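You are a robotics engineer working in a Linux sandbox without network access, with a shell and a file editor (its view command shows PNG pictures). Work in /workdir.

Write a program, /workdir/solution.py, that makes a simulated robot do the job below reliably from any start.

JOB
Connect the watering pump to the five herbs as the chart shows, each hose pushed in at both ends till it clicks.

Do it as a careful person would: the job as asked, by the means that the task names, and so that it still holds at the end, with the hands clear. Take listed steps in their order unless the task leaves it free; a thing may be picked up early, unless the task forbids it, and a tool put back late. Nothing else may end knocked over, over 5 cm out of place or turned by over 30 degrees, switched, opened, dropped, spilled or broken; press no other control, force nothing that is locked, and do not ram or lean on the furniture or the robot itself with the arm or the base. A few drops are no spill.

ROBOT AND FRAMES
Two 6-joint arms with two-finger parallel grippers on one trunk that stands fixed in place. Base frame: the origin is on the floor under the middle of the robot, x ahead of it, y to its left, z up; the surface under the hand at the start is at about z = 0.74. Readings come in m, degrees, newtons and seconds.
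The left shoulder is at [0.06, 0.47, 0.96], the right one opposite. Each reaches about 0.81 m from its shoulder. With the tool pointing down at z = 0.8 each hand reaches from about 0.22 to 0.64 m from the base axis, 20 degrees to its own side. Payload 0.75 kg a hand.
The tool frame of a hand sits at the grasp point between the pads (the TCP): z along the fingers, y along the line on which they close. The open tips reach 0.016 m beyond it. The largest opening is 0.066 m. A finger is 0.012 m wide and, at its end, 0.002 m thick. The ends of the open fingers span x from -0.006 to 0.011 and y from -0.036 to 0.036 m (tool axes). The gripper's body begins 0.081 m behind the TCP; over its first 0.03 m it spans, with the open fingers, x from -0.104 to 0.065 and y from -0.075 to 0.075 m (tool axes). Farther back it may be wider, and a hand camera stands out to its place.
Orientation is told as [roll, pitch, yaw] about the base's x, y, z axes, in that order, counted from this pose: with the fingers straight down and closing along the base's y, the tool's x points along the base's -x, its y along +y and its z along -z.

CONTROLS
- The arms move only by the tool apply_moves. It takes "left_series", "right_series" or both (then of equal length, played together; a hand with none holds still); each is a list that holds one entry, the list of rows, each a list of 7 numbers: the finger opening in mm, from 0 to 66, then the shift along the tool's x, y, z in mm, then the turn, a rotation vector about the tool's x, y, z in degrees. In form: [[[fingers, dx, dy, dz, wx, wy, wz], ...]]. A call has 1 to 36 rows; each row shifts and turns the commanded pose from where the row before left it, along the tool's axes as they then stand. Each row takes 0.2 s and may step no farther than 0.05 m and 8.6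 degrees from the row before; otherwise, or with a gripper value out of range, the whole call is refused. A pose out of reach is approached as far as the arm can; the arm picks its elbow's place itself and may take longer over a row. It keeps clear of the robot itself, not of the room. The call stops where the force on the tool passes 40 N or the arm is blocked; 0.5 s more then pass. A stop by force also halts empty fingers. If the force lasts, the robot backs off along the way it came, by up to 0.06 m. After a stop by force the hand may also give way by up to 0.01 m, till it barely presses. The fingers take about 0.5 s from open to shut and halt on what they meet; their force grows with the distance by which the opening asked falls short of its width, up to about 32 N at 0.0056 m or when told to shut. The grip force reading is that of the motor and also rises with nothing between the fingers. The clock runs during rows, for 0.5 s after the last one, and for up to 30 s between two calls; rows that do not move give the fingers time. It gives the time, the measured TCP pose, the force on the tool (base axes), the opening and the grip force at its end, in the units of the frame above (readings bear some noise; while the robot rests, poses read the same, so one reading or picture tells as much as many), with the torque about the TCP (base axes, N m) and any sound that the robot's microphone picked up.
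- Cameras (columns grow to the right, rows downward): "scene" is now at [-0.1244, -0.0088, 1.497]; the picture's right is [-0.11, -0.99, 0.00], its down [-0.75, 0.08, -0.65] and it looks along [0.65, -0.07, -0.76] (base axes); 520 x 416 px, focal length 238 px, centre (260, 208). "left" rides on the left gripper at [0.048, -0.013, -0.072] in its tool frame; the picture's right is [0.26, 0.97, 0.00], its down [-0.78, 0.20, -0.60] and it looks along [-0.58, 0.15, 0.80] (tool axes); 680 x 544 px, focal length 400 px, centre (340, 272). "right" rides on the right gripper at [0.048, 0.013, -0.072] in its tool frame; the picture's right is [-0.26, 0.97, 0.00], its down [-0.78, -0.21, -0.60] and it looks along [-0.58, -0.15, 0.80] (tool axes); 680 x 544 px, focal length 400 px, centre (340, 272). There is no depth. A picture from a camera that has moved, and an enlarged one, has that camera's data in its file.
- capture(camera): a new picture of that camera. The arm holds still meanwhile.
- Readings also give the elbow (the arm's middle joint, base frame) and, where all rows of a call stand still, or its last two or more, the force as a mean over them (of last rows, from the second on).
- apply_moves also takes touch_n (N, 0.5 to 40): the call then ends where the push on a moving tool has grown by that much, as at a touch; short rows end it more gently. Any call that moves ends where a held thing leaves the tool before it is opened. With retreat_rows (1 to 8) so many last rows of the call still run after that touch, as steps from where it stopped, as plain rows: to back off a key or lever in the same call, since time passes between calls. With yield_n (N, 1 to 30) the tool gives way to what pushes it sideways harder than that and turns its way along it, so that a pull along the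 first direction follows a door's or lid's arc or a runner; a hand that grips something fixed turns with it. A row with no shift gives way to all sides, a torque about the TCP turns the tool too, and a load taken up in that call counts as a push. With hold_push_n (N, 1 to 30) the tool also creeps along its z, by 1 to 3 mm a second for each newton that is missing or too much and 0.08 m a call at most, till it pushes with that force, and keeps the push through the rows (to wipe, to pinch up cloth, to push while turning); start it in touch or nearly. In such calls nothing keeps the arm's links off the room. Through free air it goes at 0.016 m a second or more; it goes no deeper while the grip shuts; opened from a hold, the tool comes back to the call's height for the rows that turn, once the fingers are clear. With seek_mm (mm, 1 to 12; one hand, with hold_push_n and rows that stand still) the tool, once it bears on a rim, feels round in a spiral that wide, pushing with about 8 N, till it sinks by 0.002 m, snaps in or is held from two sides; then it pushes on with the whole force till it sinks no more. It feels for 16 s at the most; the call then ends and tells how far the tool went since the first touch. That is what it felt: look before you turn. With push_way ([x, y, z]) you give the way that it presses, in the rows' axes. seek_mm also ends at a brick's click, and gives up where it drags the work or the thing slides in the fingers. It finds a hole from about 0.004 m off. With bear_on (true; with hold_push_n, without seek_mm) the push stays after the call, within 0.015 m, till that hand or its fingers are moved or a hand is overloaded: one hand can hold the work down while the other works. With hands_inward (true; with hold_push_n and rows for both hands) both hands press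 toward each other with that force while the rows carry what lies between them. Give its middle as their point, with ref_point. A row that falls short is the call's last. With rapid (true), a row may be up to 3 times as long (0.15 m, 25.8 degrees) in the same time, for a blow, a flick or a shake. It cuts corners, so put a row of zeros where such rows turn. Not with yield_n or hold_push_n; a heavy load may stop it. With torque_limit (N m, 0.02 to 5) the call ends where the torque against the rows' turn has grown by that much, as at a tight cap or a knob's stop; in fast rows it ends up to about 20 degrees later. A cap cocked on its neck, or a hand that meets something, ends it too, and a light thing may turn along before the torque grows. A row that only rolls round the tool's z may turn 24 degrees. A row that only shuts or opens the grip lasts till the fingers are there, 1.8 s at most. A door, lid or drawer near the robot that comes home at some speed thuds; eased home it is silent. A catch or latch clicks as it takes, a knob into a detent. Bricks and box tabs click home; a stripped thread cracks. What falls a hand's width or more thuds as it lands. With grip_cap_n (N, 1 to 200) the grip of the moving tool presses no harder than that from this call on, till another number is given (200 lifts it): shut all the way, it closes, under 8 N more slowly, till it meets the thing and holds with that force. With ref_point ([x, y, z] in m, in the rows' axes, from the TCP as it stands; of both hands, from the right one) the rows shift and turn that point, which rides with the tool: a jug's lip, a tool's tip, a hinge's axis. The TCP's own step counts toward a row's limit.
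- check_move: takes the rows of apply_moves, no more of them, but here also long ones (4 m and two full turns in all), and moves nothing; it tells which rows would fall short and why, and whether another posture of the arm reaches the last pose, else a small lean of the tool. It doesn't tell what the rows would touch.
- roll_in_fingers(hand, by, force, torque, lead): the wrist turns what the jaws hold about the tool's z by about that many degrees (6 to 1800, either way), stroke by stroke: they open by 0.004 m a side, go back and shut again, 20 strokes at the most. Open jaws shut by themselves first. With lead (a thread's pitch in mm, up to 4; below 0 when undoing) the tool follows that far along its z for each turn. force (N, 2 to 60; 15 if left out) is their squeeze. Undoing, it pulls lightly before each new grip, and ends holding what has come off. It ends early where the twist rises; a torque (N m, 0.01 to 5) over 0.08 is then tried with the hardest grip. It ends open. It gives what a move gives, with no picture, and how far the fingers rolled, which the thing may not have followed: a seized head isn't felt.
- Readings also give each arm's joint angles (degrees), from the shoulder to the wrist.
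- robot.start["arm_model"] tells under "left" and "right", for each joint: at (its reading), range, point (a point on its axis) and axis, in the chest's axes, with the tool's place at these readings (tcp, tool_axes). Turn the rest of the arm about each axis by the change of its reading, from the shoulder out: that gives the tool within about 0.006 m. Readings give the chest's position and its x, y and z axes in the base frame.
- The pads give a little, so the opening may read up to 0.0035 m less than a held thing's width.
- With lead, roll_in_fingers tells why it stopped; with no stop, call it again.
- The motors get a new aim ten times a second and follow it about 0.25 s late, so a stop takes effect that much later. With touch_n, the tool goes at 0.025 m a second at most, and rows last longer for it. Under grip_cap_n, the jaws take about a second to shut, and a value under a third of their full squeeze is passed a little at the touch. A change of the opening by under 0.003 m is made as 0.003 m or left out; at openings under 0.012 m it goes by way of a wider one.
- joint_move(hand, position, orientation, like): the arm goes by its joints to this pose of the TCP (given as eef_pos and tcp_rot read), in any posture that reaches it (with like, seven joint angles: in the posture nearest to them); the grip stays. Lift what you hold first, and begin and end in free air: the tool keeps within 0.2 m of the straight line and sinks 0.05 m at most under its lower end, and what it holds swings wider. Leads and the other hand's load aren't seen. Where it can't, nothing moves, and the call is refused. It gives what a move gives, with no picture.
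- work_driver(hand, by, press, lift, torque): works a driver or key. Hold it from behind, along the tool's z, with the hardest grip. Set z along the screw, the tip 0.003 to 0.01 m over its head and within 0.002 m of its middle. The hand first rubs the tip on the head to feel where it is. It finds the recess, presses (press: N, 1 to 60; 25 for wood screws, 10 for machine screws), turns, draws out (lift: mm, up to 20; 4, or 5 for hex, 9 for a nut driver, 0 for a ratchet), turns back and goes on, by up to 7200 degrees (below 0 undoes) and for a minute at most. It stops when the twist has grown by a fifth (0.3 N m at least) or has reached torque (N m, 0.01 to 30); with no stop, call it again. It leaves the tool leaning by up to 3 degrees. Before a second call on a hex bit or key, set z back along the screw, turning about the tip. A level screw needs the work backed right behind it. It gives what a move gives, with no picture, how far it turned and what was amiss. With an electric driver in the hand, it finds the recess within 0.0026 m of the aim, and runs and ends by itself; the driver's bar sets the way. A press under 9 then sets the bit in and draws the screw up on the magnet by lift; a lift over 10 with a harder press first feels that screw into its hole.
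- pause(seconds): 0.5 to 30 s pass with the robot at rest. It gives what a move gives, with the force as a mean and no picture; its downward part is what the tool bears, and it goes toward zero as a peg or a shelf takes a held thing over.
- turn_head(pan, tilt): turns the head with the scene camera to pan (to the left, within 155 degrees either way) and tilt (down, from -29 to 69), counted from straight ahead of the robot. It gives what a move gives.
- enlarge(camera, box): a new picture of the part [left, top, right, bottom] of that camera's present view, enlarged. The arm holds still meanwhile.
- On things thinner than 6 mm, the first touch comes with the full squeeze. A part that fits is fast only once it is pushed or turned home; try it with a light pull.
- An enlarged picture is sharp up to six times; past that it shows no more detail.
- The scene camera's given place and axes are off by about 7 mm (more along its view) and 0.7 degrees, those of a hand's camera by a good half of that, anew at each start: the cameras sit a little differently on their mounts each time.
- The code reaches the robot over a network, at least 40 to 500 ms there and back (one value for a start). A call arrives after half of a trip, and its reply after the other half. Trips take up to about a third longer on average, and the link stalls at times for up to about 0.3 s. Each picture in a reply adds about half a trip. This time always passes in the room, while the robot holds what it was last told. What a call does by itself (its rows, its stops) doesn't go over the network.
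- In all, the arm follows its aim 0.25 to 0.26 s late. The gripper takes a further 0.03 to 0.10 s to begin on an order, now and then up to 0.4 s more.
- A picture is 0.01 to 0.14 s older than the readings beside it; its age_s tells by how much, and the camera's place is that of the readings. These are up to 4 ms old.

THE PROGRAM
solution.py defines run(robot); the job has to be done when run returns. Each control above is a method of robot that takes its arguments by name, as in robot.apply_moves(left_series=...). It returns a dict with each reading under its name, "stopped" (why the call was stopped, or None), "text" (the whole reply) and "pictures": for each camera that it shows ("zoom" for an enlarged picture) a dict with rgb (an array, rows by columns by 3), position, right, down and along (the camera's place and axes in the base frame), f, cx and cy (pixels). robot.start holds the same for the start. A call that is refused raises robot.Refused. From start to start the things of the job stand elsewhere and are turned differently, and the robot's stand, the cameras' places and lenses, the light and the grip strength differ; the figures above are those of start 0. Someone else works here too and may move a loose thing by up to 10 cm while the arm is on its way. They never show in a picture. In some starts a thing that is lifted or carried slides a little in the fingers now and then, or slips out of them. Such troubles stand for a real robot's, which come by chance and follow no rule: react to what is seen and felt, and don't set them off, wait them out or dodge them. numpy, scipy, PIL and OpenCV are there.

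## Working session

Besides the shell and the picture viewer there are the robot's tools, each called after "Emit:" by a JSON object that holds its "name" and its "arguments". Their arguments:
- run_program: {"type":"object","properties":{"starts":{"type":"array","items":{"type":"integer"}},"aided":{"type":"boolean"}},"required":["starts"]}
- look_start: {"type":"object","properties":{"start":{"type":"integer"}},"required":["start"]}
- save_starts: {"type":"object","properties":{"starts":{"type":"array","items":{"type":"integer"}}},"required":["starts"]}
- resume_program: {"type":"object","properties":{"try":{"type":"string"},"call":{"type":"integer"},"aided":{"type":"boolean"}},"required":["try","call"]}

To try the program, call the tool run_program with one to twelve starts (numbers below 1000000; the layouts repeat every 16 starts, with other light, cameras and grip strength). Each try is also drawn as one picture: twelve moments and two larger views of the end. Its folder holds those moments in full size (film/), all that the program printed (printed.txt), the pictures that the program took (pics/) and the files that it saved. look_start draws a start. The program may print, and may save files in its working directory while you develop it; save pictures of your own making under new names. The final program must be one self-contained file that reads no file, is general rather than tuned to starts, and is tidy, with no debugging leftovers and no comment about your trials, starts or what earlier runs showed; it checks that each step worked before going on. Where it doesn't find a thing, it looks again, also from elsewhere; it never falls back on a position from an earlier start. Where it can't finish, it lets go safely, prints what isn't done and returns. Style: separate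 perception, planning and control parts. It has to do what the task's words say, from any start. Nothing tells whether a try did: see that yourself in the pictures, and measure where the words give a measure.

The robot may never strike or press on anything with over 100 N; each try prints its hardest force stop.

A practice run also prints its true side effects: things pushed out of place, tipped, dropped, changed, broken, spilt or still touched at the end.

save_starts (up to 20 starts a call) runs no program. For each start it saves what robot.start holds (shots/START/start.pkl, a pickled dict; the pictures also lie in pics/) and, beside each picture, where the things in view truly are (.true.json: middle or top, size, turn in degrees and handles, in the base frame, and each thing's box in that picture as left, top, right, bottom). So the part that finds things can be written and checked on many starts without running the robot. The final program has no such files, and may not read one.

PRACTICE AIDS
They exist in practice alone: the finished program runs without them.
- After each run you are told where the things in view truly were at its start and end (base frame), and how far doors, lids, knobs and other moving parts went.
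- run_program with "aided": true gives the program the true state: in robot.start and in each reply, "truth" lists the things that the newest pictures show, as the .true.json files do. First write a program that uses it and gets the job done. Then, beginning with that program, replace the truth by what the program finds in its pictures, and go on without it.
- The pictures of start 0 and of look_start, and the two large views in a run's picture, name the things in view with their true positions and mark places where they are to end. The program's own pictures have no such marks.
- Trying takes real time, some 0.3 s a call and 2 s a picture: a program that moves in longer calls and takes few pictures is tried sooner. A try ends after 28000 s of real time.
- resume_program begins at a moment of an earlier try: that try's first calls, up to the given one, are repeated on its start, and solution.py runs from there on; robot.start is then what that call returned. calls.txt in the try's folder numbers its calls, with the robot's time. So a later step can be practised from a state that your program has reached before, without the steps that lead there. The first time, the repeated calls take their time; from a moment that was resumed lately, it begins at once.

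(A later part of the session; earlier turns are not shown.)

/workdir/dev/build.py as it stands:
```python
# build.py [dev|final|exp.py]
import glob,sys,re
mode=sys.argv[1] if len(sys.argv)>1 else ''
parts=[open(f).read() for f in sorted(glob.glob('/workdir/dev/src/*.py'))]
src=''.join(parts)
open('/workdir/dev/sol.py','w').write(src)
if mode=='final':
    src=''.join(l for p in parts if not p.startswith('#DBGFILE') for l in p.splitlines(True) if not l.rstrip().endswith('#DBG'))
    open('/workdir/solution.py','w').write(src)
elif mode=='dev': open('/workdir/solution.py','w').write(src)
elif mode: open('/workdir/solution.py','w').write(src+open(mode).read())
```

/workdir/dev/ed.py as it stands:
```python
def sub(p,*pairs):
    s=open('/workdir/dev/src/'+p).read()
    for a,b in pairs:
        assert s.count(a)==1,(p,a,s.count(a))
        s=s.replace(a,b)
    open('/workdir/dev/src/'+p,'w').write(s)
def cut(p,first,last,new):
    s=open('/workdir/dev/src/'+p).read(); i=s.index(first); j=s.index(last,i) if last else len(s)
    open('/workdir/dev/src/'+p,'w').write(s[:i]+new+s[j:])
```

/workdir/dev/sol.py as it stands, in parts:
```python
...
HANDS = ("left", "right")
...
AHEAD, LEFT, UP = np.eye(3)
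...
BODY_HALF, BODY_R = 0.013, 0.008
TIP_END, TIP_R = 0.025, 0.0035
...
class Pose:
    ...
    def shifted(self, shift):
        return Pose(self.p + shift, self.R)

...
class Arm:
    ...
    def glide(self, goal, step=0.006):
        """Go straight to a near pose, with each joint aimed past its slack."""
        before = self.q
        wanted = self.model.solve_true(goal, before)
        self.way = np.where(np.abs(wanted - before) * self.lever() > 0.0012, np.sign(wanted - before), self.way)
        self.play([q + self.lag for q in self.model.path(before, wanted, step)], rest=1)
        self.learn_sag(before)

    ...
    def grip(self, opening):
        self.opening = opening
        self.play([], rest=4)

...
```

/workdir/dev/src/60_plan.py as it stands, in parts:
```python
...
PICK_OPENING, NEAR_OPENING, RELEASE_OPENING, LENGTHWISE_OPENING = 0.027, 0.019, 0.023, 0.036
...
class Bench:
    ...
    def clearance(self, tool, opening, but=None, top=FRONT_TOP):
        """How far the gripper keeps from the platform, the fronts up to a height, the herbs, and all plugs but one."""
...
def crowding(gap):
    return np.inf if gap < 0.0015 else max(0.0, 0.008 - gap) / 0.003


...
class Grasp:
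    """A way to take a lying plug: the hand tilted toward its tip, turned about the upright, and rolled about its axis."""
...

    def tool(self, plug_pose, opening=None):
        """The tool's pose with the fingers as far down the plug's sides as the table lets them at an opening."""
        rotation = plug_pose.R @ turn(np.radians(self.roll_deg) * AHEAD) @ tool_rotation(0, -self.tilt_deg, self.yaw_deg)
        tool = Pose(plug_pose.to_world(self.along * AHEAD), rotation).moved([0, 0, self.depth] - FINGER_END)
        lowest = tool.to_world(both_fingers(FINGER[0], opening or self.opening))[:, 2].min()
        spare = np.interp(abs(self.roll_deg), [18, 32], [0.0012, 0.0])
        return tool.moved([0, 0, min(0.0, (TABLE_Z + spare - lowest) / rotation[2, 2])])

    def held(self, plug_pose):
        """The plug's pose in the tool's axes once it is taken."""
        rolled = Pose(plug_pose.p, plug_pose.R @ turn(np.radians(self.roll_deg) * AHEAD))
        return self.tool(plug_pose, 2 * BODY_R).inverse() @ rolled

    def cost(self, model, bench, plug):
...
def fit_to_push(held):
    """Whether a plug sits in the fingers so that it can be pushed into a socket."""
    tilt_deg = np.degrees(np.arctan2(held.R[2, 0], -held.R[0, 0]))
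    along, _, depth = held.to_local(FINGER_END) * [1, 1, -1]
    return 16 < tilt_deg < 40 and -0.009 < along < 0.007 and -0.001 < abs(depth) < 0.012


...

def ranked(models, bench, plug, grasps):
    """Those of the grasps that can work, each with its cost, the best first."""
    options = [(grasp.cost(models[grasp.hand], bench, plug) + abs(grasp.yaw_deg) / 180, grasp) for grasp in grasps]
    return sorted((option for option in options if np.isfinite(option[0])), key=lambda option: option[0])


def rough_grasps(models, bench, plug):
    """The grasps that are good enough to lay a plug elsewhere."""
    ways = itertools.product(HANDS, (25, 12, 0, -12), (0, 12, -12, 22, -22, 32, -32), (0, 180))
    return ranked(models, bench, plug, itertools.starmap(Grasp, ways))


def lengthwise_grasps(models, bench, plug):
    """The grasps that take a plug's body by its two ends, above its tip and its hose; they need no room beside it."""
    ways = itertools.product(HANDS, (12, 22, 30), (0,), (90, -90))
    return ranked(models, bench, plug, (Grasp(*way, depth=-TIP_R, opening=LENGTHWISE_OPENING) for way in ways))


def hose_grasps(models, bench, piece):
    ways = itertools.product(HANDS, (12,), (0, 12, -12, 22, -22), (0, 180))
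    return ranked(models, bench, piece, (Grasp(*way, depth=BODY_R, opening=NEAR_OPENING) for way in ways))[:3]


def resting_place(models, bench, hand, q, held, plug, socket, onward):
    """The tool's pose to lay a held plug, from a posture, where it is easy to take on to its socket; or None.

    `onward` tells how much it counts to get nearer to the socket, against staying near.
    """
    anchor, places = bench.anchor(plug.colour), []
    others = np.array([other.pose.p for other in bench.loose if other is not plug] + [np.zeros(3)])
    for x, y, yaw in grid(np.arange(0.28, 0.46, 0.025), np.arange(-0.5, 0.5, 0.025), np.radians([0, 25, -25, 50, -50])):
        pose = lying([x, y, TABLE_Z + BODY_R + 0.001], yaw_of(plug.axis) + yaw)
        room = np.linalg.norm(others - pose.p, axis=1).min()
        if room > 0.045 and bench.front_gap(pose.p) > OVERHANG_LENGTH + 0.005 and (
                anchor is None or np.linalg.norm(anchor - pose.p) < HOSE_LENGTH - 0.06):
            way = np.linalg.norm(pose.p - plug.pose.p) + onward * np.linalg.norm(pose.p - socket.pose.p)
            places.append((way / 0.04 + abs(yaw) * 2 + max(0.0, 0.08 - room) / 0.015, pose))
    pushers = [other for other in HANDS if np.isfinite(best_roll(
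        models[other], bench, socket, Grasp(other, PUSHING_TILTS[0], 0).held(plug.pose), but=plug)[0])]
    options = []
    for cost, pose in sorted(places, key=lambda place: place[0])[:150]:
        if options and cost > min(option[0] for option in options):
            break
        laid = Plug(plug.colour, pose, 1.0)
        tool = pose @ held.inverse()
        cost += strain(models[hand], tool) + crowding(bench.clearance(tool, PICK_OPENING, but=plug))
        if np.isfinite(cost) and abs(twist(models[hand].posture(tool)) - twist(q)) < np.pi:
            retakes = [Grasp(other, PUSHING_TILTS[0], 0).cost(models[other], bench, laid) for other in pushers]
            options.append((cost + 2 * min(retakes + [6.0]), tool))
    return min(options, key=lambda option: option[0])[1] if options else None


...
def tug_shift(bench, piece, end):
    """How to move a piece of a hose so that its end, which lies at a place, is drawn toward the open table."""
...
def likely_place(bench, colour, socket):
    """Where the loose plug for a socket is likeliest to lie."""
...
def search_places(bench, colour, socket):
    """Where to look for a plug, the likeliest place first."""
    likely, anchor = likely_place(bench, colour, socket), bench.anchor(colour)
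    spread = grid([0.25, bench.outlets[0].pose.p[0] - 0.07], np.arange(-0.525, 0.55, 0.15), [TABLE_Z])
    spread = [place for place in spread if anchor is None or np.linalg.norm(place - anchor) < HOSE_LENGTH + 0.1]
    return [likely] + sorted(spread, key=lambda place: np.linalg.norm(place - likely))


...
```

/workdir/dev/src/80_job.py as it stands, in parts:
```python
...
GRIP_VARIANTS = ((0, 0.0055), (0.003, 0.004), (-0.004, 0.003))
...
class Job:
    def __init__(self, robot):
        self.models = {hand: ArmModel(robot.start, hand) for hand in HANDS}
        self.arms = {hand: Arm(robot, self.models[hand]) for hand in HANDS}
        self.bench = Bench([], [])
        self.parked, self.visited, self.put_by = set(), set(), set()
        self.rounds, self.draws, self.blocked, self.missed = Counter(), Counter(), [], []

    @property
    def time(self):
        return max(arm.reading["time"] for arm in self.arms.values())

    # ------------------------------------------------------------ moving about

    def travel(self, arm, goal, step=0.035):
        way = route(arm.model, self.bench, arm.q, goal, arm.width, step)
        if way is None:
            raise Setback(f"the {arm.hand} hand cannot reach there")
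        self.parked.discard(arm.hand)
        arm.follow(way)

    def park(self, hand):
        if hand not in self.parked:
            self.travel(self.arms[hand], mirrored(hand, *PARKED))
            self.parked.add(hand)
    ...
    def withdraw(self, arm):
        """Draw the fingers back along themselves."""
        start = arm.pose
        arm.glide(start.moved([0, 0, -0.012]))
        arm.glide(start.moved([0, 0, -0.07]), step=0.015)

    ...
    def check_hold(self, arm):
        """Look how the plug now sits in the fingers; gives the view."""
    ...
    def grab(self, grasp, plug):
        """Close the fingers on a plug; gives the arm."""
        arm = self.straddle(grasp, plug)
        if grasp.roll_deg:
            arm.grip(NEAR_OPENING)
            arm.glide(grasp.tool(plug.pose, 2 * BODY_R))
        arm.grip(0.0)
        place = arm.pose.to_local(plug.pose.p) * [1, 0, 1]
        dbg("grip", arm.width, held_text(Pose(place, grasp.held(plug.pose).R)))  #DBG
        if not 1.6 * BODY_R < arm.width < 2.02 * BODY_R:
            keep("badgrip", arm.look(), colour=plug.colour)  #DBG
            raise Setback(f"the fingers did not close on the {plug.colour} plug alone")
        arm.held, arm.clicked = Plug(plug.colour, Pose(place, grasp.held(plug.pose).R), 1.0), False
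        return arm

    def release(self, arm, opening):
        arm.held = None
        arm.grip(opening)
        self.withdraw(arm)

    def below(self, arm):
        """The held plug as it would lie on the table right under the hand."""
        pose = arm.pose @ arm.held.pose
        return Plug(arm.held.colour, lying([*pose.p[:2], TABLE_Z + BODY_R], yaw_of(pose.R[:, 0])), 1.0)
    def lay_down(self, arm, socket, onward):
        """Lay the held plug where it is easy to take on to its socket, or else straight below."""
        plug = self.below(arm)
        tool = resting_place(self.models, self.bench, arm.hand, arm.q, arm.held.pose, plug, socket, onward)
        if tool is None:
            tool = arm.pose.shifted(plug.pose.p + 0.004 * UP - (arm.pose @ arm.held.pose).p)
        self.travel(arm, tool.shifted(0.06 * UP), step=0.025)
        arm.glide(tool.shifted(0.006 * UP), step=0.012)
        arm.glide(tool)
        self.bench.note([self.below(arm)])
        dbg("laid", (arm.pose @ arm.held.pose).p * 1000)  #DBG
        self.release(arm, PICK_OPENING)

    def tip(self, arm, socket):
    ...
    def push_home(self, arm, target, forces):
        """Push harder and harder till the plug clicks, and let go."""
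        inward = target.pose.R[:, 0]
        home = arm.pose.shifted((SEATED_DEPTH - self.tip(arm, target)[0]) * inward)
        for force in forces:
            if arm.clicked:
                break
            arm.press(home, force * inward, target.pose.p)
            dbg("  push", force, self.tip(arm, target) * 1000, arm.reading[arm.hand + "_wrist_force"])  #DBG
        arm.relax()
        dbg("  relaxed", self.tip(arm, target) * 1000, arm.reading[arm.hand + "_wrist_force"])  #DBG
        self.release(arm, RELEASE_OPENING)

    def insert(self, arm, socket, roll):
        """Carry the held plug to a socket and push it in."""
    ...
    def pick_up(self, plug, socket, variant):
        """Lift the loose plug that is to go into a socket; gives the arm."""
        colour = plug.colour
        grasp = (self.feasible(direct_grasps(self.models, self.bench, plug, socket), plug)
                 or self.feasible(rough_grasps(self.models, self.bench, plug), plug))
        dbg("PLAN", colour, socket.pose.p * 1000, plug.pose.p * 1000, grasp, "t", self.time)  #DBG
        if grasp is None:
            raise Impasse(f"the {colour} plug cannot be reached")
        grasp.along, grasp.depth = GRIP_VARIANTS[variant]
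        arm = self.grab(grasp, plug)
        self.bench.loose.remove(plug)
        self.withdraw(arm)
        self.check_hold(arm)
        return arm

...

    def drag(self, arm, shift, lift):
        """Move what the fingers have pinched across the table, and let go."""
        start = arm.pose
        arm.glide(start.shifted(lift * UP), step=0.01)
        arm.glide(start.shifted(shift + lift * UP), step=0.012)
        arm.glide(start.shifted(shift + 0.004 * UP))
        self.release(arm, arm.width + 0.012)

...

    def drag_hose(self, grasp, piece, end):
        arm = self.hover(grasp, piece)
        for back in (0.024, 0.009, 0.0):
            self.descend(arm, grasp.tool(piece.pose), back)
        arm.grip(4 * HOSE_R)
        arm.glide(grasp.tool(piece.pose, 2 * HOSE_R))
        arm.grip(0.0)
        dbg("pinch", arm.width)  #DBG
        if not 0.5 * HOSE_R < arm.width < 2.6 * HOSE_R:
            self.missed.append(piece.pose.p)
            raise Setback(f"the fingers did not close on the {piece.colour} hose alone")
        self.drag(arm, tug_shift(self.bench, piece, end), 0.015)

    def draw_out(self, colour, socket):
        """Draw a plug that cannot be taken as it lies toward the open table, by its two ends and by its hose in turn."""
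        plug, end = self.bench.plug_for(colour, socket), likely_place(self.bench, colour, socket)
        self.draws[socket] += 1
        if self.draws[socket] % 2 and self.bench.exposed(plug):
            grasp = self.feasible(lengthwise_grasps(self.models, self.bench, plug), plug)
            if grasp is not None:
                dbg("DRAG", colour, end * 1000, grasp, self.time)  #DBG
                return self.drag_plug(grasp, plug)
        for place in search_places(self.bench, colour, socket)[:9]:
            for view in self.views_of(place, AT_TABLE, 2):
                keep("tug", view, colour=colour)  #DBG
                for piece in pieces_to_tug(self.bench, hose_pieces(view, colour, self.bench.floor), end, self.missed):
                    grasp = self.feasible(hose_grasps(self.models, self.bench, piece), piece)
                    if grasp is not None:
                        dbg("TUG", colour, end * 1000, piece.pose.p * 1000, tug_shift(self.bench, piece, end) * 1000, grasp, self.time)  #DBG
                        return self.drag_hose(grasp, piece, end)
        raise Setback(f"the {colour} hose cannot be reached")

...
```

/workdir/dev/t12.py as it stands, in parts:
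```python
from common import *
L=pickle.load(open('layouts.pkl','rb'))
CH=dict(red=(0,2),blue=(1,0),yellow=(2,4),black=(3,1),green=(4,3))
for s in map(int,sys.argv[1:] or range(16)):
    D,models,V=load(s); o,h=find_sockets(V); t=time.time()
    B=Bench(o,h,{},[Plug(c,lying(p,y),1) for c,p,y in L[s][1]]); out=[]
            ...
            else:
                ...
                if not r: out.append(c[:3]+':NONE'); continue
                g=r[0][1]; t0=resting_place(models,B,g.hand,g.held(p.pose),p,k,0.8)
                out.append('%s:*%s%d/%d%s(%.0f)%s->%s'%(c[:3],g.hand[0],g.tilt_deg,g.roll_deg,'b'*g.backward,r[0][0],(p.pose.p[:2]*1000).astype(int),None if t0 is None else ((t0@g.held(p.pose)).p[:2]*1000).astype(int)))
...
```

```bash
cd /workdir/dev; python - <<'E'
from ed import *
cut('60_plan.py','def ranked(','def hose_grasps(','''def ranked(models, bench, plug, grasps):
    """Those of the grasps that can work, each with its cost, the best first."""
    options = [(grasp.cost(models[grasp.hand], bench, plug) + 2.5 * grasp.lengthwise + (grasp.yaw_deg == 180), grasp)
               for grasp in grasps]
    return sorted((option for option in options if np.isfinite(option[0])), key=lambda option: option[0])


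def rough_grasps(models, bench, plug):
    """The grasps that are good enough to lay a plug elsewhere.

    Some take its body by the two ends, above the tip and the hose; these need no room beside it.
    """
    across = itertools.product(HANDS, (25, 12, 0, -12), (0, 12, -12, 22, -22, 32, -32), (0, 180))
    lengthwise = itertools.product(HANDS, (12, 22, 30), (0,), (90, -90))
    return ranked(models, bench, plug, [Grasp(*way) for way in across]
                  + [Grasp(*way, depth=-TIP_R, opening=LENGTHWISE_OPENING) for way in lengthwise])


''')
sub('60_plan.py',('''    def tool(self, plug_pose, opening=None):''','''    @property
    def lengthwise(self):
        return abs(self.yaw_deg) == 90

    def fits(self, width):
        """Whether the shut fingers hold just the plug's body at this width."""
        return 1.6 < width / BODY_HALF < 2.1 if self.lengthwise else 1.6 < width / BODY_R < 2.02

    def tool(self, plug_pose, opening=None):'''),
("crowding(bench.clearance(tool, PICK_OPENING, but=plug))\n        if np.isfinite(cost) and abs","crowding(bench.clearance(tool, LENGTHWISE_OPENING, but=plug))\n        if np.isfinite(cost) and abs"),
('''    tilt_deg = np.degrees(np.arctan2(held.R[2, 0], -held.R[0, 0]))
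''','''    tilt_deg = np.degrees(np.arctan2(held.R[2, 0], -held.R[0, 0]))
'''),
("    return 16 < tilt_deg < 40 and","    return abs(held.R[1, 0]) < 0.5 and 16 < tilt_deg < 40 and"))
cut('80_job.py','    def drag(self','    def drag_hose(','')
cut('80_job.py','    def draw_out(','        for place in search_places(self.bench, colour, socket)[:9]','''    def draw_out(self, colour, socket):
        """Draw a plug that cannot be taken as it lies toward the open table, by its hose."""
        end = likely_place(self.bench, colour, socket)
''')
sub('80_job.py',
("        self.drag(arm, tug_shift(self.bench, piece, end), 0.015)\n",'''        start, shift = arm.pose, tug_shift(self.bench, piece, end)
        for way in (0.015 * UP, shift + 0.015 * UP, shift + 0.004 * UP):
            arm.glide(start.shifted(way), step=0.012)
        self.release(arm)
'''),
("self.rounds, self.draws, self.blocked, self.missed = Counter(), Counter(), [], []","self.rounds, self.blocked, self.missed = Counter(), [], []"),
("        if not 1.6 * BODY_R < arm.width < 2.02 * BODY_R:","        if not grasp.fits(arm.width):"),
('''    def release(self, arm, opening):
        arm.held = None
        arm.grip(opening)
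''','''    def release(self, arm):
        arm.held = None
        arm.grip(max(RELEASE_OPENING, arm.width + 0.008) if arm.opening == 0 else arm.opening)
'''),
("        self.release(arm, PICK_OPENING)\n","        self.release(arm)\n"),
("  #DBG\n        self.release(arm, RELEASE_OPENING)\n","  #DBG\n        self.release(arm)\n"),
("            self.release(arm, RELEASE_OPENING)\n","            self.release(arm)\n"),
('''        grasp.along, grasp.depth = GRIP_VARIANTS[variant]
''','''        if not grasp.lengthwise:
            grasp.along, grasp.depth = GRIP_VARIANTS[variant]
'''),
('''        self.withdraw(arm)
        self.check_hold(arm)
        return arm
''','''        self.withdraw(arm)
        if not grasp.lengthwise:
            self.check_hold(arm)
        return arm
'''))
E
python build.py dev; sed -n '/def pick_up/,/def drag_hose/p' src/80_job.py; sed -i 's/resting_place(models,B,g.hand,g.held/resting_place(models,B,g.hand,models[g.hand].posture(g.tool(p.pose)),g.held/; s/.b.\*g.backward/"y%d"%g.yaw_deg/' t12.py;  python t12.py
```

```text
    def pick_up(self, plug, socket, variant):
        """Lift the loose plug that is to go into a socket; gives the arm."""
        colour = plug.colour
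        grasp = (self.feasible(direct_grasps(self.models, self.bench, plug, socket), plug)
                 or self.feasible(rough_grasps(self.models, self.bench, plug), plug))
        dbg("PLAN", colour, socket.pose.p * 1000, plug.pose.p * 1000, grasp, "t", self.time)  #DBG
        if grasp is None:
            raise Impasse(f"the {colour} plug cannot be reached")
        if not grasp.lengthwise:
            grasp.along, grasp.depth = GRIP_VARIANTS[variant]
        arm = self.grab(grasp, plug)
        self.bench.loose.remove(plug)
        self.withdraw(arm)
        if not grasp.lengthwise:
            self.check_hold(arm)
        return arm

    def fetch(self, colour, socket, variant):
        """Take a loose plug to its socket and push it in, or else take it to a better place."""
        arm = self.pick_up(self.locate(colour, socket), socket, variant)
        cost, roll = best_roll(arm.model, self.bench, socket, arm.held.pose)
        dbg("roll %.0f cost %.1f" % (np.degrees(roll), cost))  #DBG
        if np.isfinite(cost) and fit_to_push(arm.held.pose):
            self.insert(arm, socket, roll)
        else:
            self.lay_down(arm, socket, onward=0.8)

    def drag_hose(self, grasp, piece, end):
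0 1s red:*r30/0y90(2)[ 442 -215]->[ 355 -199] blu:l27/18(4) blu:r27/-18(5) gre:l27/10(6)
1 1s blu:*r25/-12y0(1)[ 252 -398]->[305 -99] bla:r27/10(4) gre:l27/0(3)
2 1s red:*r30/0y90(2)[ 427 -168]->[ 355 -174] blu:l22/18(6) blu:r22/-18(10) gre:l27/10(4)
3 1s blu:l27/18(4) blu:r27/-18(6) yel:l27/18(3) bla:*l30/0y-90(4)[453 255]->[355 275] bla:r27/18(4) gre:l27/0(5)
4 1s red:*r30/0y90(5)[ 449 -333]->[ 355 -199] blu:l27/18(3) blu:*r0/-12y0(1)[ 234 -350]->[355 -24] bla:r27/18(7)
5 1s blu:r27/0(8) bla:*l25/-22y0(3)[500 266]->[405 275] gre:l27/0(3)
6 2s blu:*r25/0y0(0)[ 293 -317]->[280 -49] bla:r27/10(6)
7 1s blu:l22/18(4) bla:r27/-18(4) gre:*l25/0y0(0)[354 173]->[330 100]
8 1s blu:l27/18(4) blu:r27/0(6) bla:*l22/0y-90(2)[461 150]->[355 175]
9 1s blu:*l12/0y90(2)[215 153]->[280 175] blu:r27/0(3) yel:l22/-18(5) bla:*r30/0y90(4)[ 442 -210]->[355 -74] gre:l27/0(5)
10 1s red:*r30/0y90(4)[ 455 -169]->[ 355 -174] blu:r27/0(3) yel:*l30/0y-90(3)[458 119]->[355  75] gre:l27/10(6)
11 1s blu:r27/0(7)
12 1s red:*l30/0y-90(4)[446 255]->[355 200] red:*r30/0y90(5)[ 450 -298]->[ 355 -299] blu:r27/-10(4) yel:l27/18(5)
13 2s blu:*l22/0y90(2)[198  86]->[280 125] blu:*r12/-22y0(3)[ 201 -467]->[ 305 -399] gre:*l25/0y0(0)[393 189]->[355  75]
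14 1s blu:r27/0(8) yel:r27/18(5) bla:r27/0(3) gre:*l30/0y-90(4)[491 263]->[405 200]
15 1s red:*l30/0y-90(5)[450 303]->[355  75] red:*r30/0y90(5)[ 448 -251]->[ 355 -199] blu:r27/-18(5) yel:r22/18(7) gre:*l22/0y90(2)[193 212]->[280 125]
```

```bash
cd /workdir/dev; wc -l src/*; cat build.py; ls /workdir
```

```text
   138 src/00_head.py
   143 src/10_model.py
   105 src/20_view.py
   125 src/30_calib.py
   119 src/40_sockets.py
   275 src/50_plugs.py
   111 src/55_chart.py
   371 src/60_plan.py
   164 src/70_control.py
   510 src/80_job.py
    46 src/99_dbg.py
  2107 total
# build.py [dev|final|exp.py]
import glob,sys,re
mode=sys.argv[1] if len(sys.argv)>1 else ''
parts=[open(f).read() for f in sorted(glob.glob('/workdir/dev/src/*.py'))]
src=''.join(parts)
open('/workdir/dev/sol.py','w').write(src)
if mode=='final':
    src=''.join(l for p in parts if not p.startswith('#DBGFILE') for l in p.splitlines(True) if not l.rstrip().endswith('#DBG'))
    open('/workdir/solution.py','w').write(src)
elif mode=='dev': open('/workdir/solution.py','w').write(src)
elif mode: open('/workdir/solution.py','w').write(src+open(mode).read())
dev
pics
runs
shots
solution.py
start0
```

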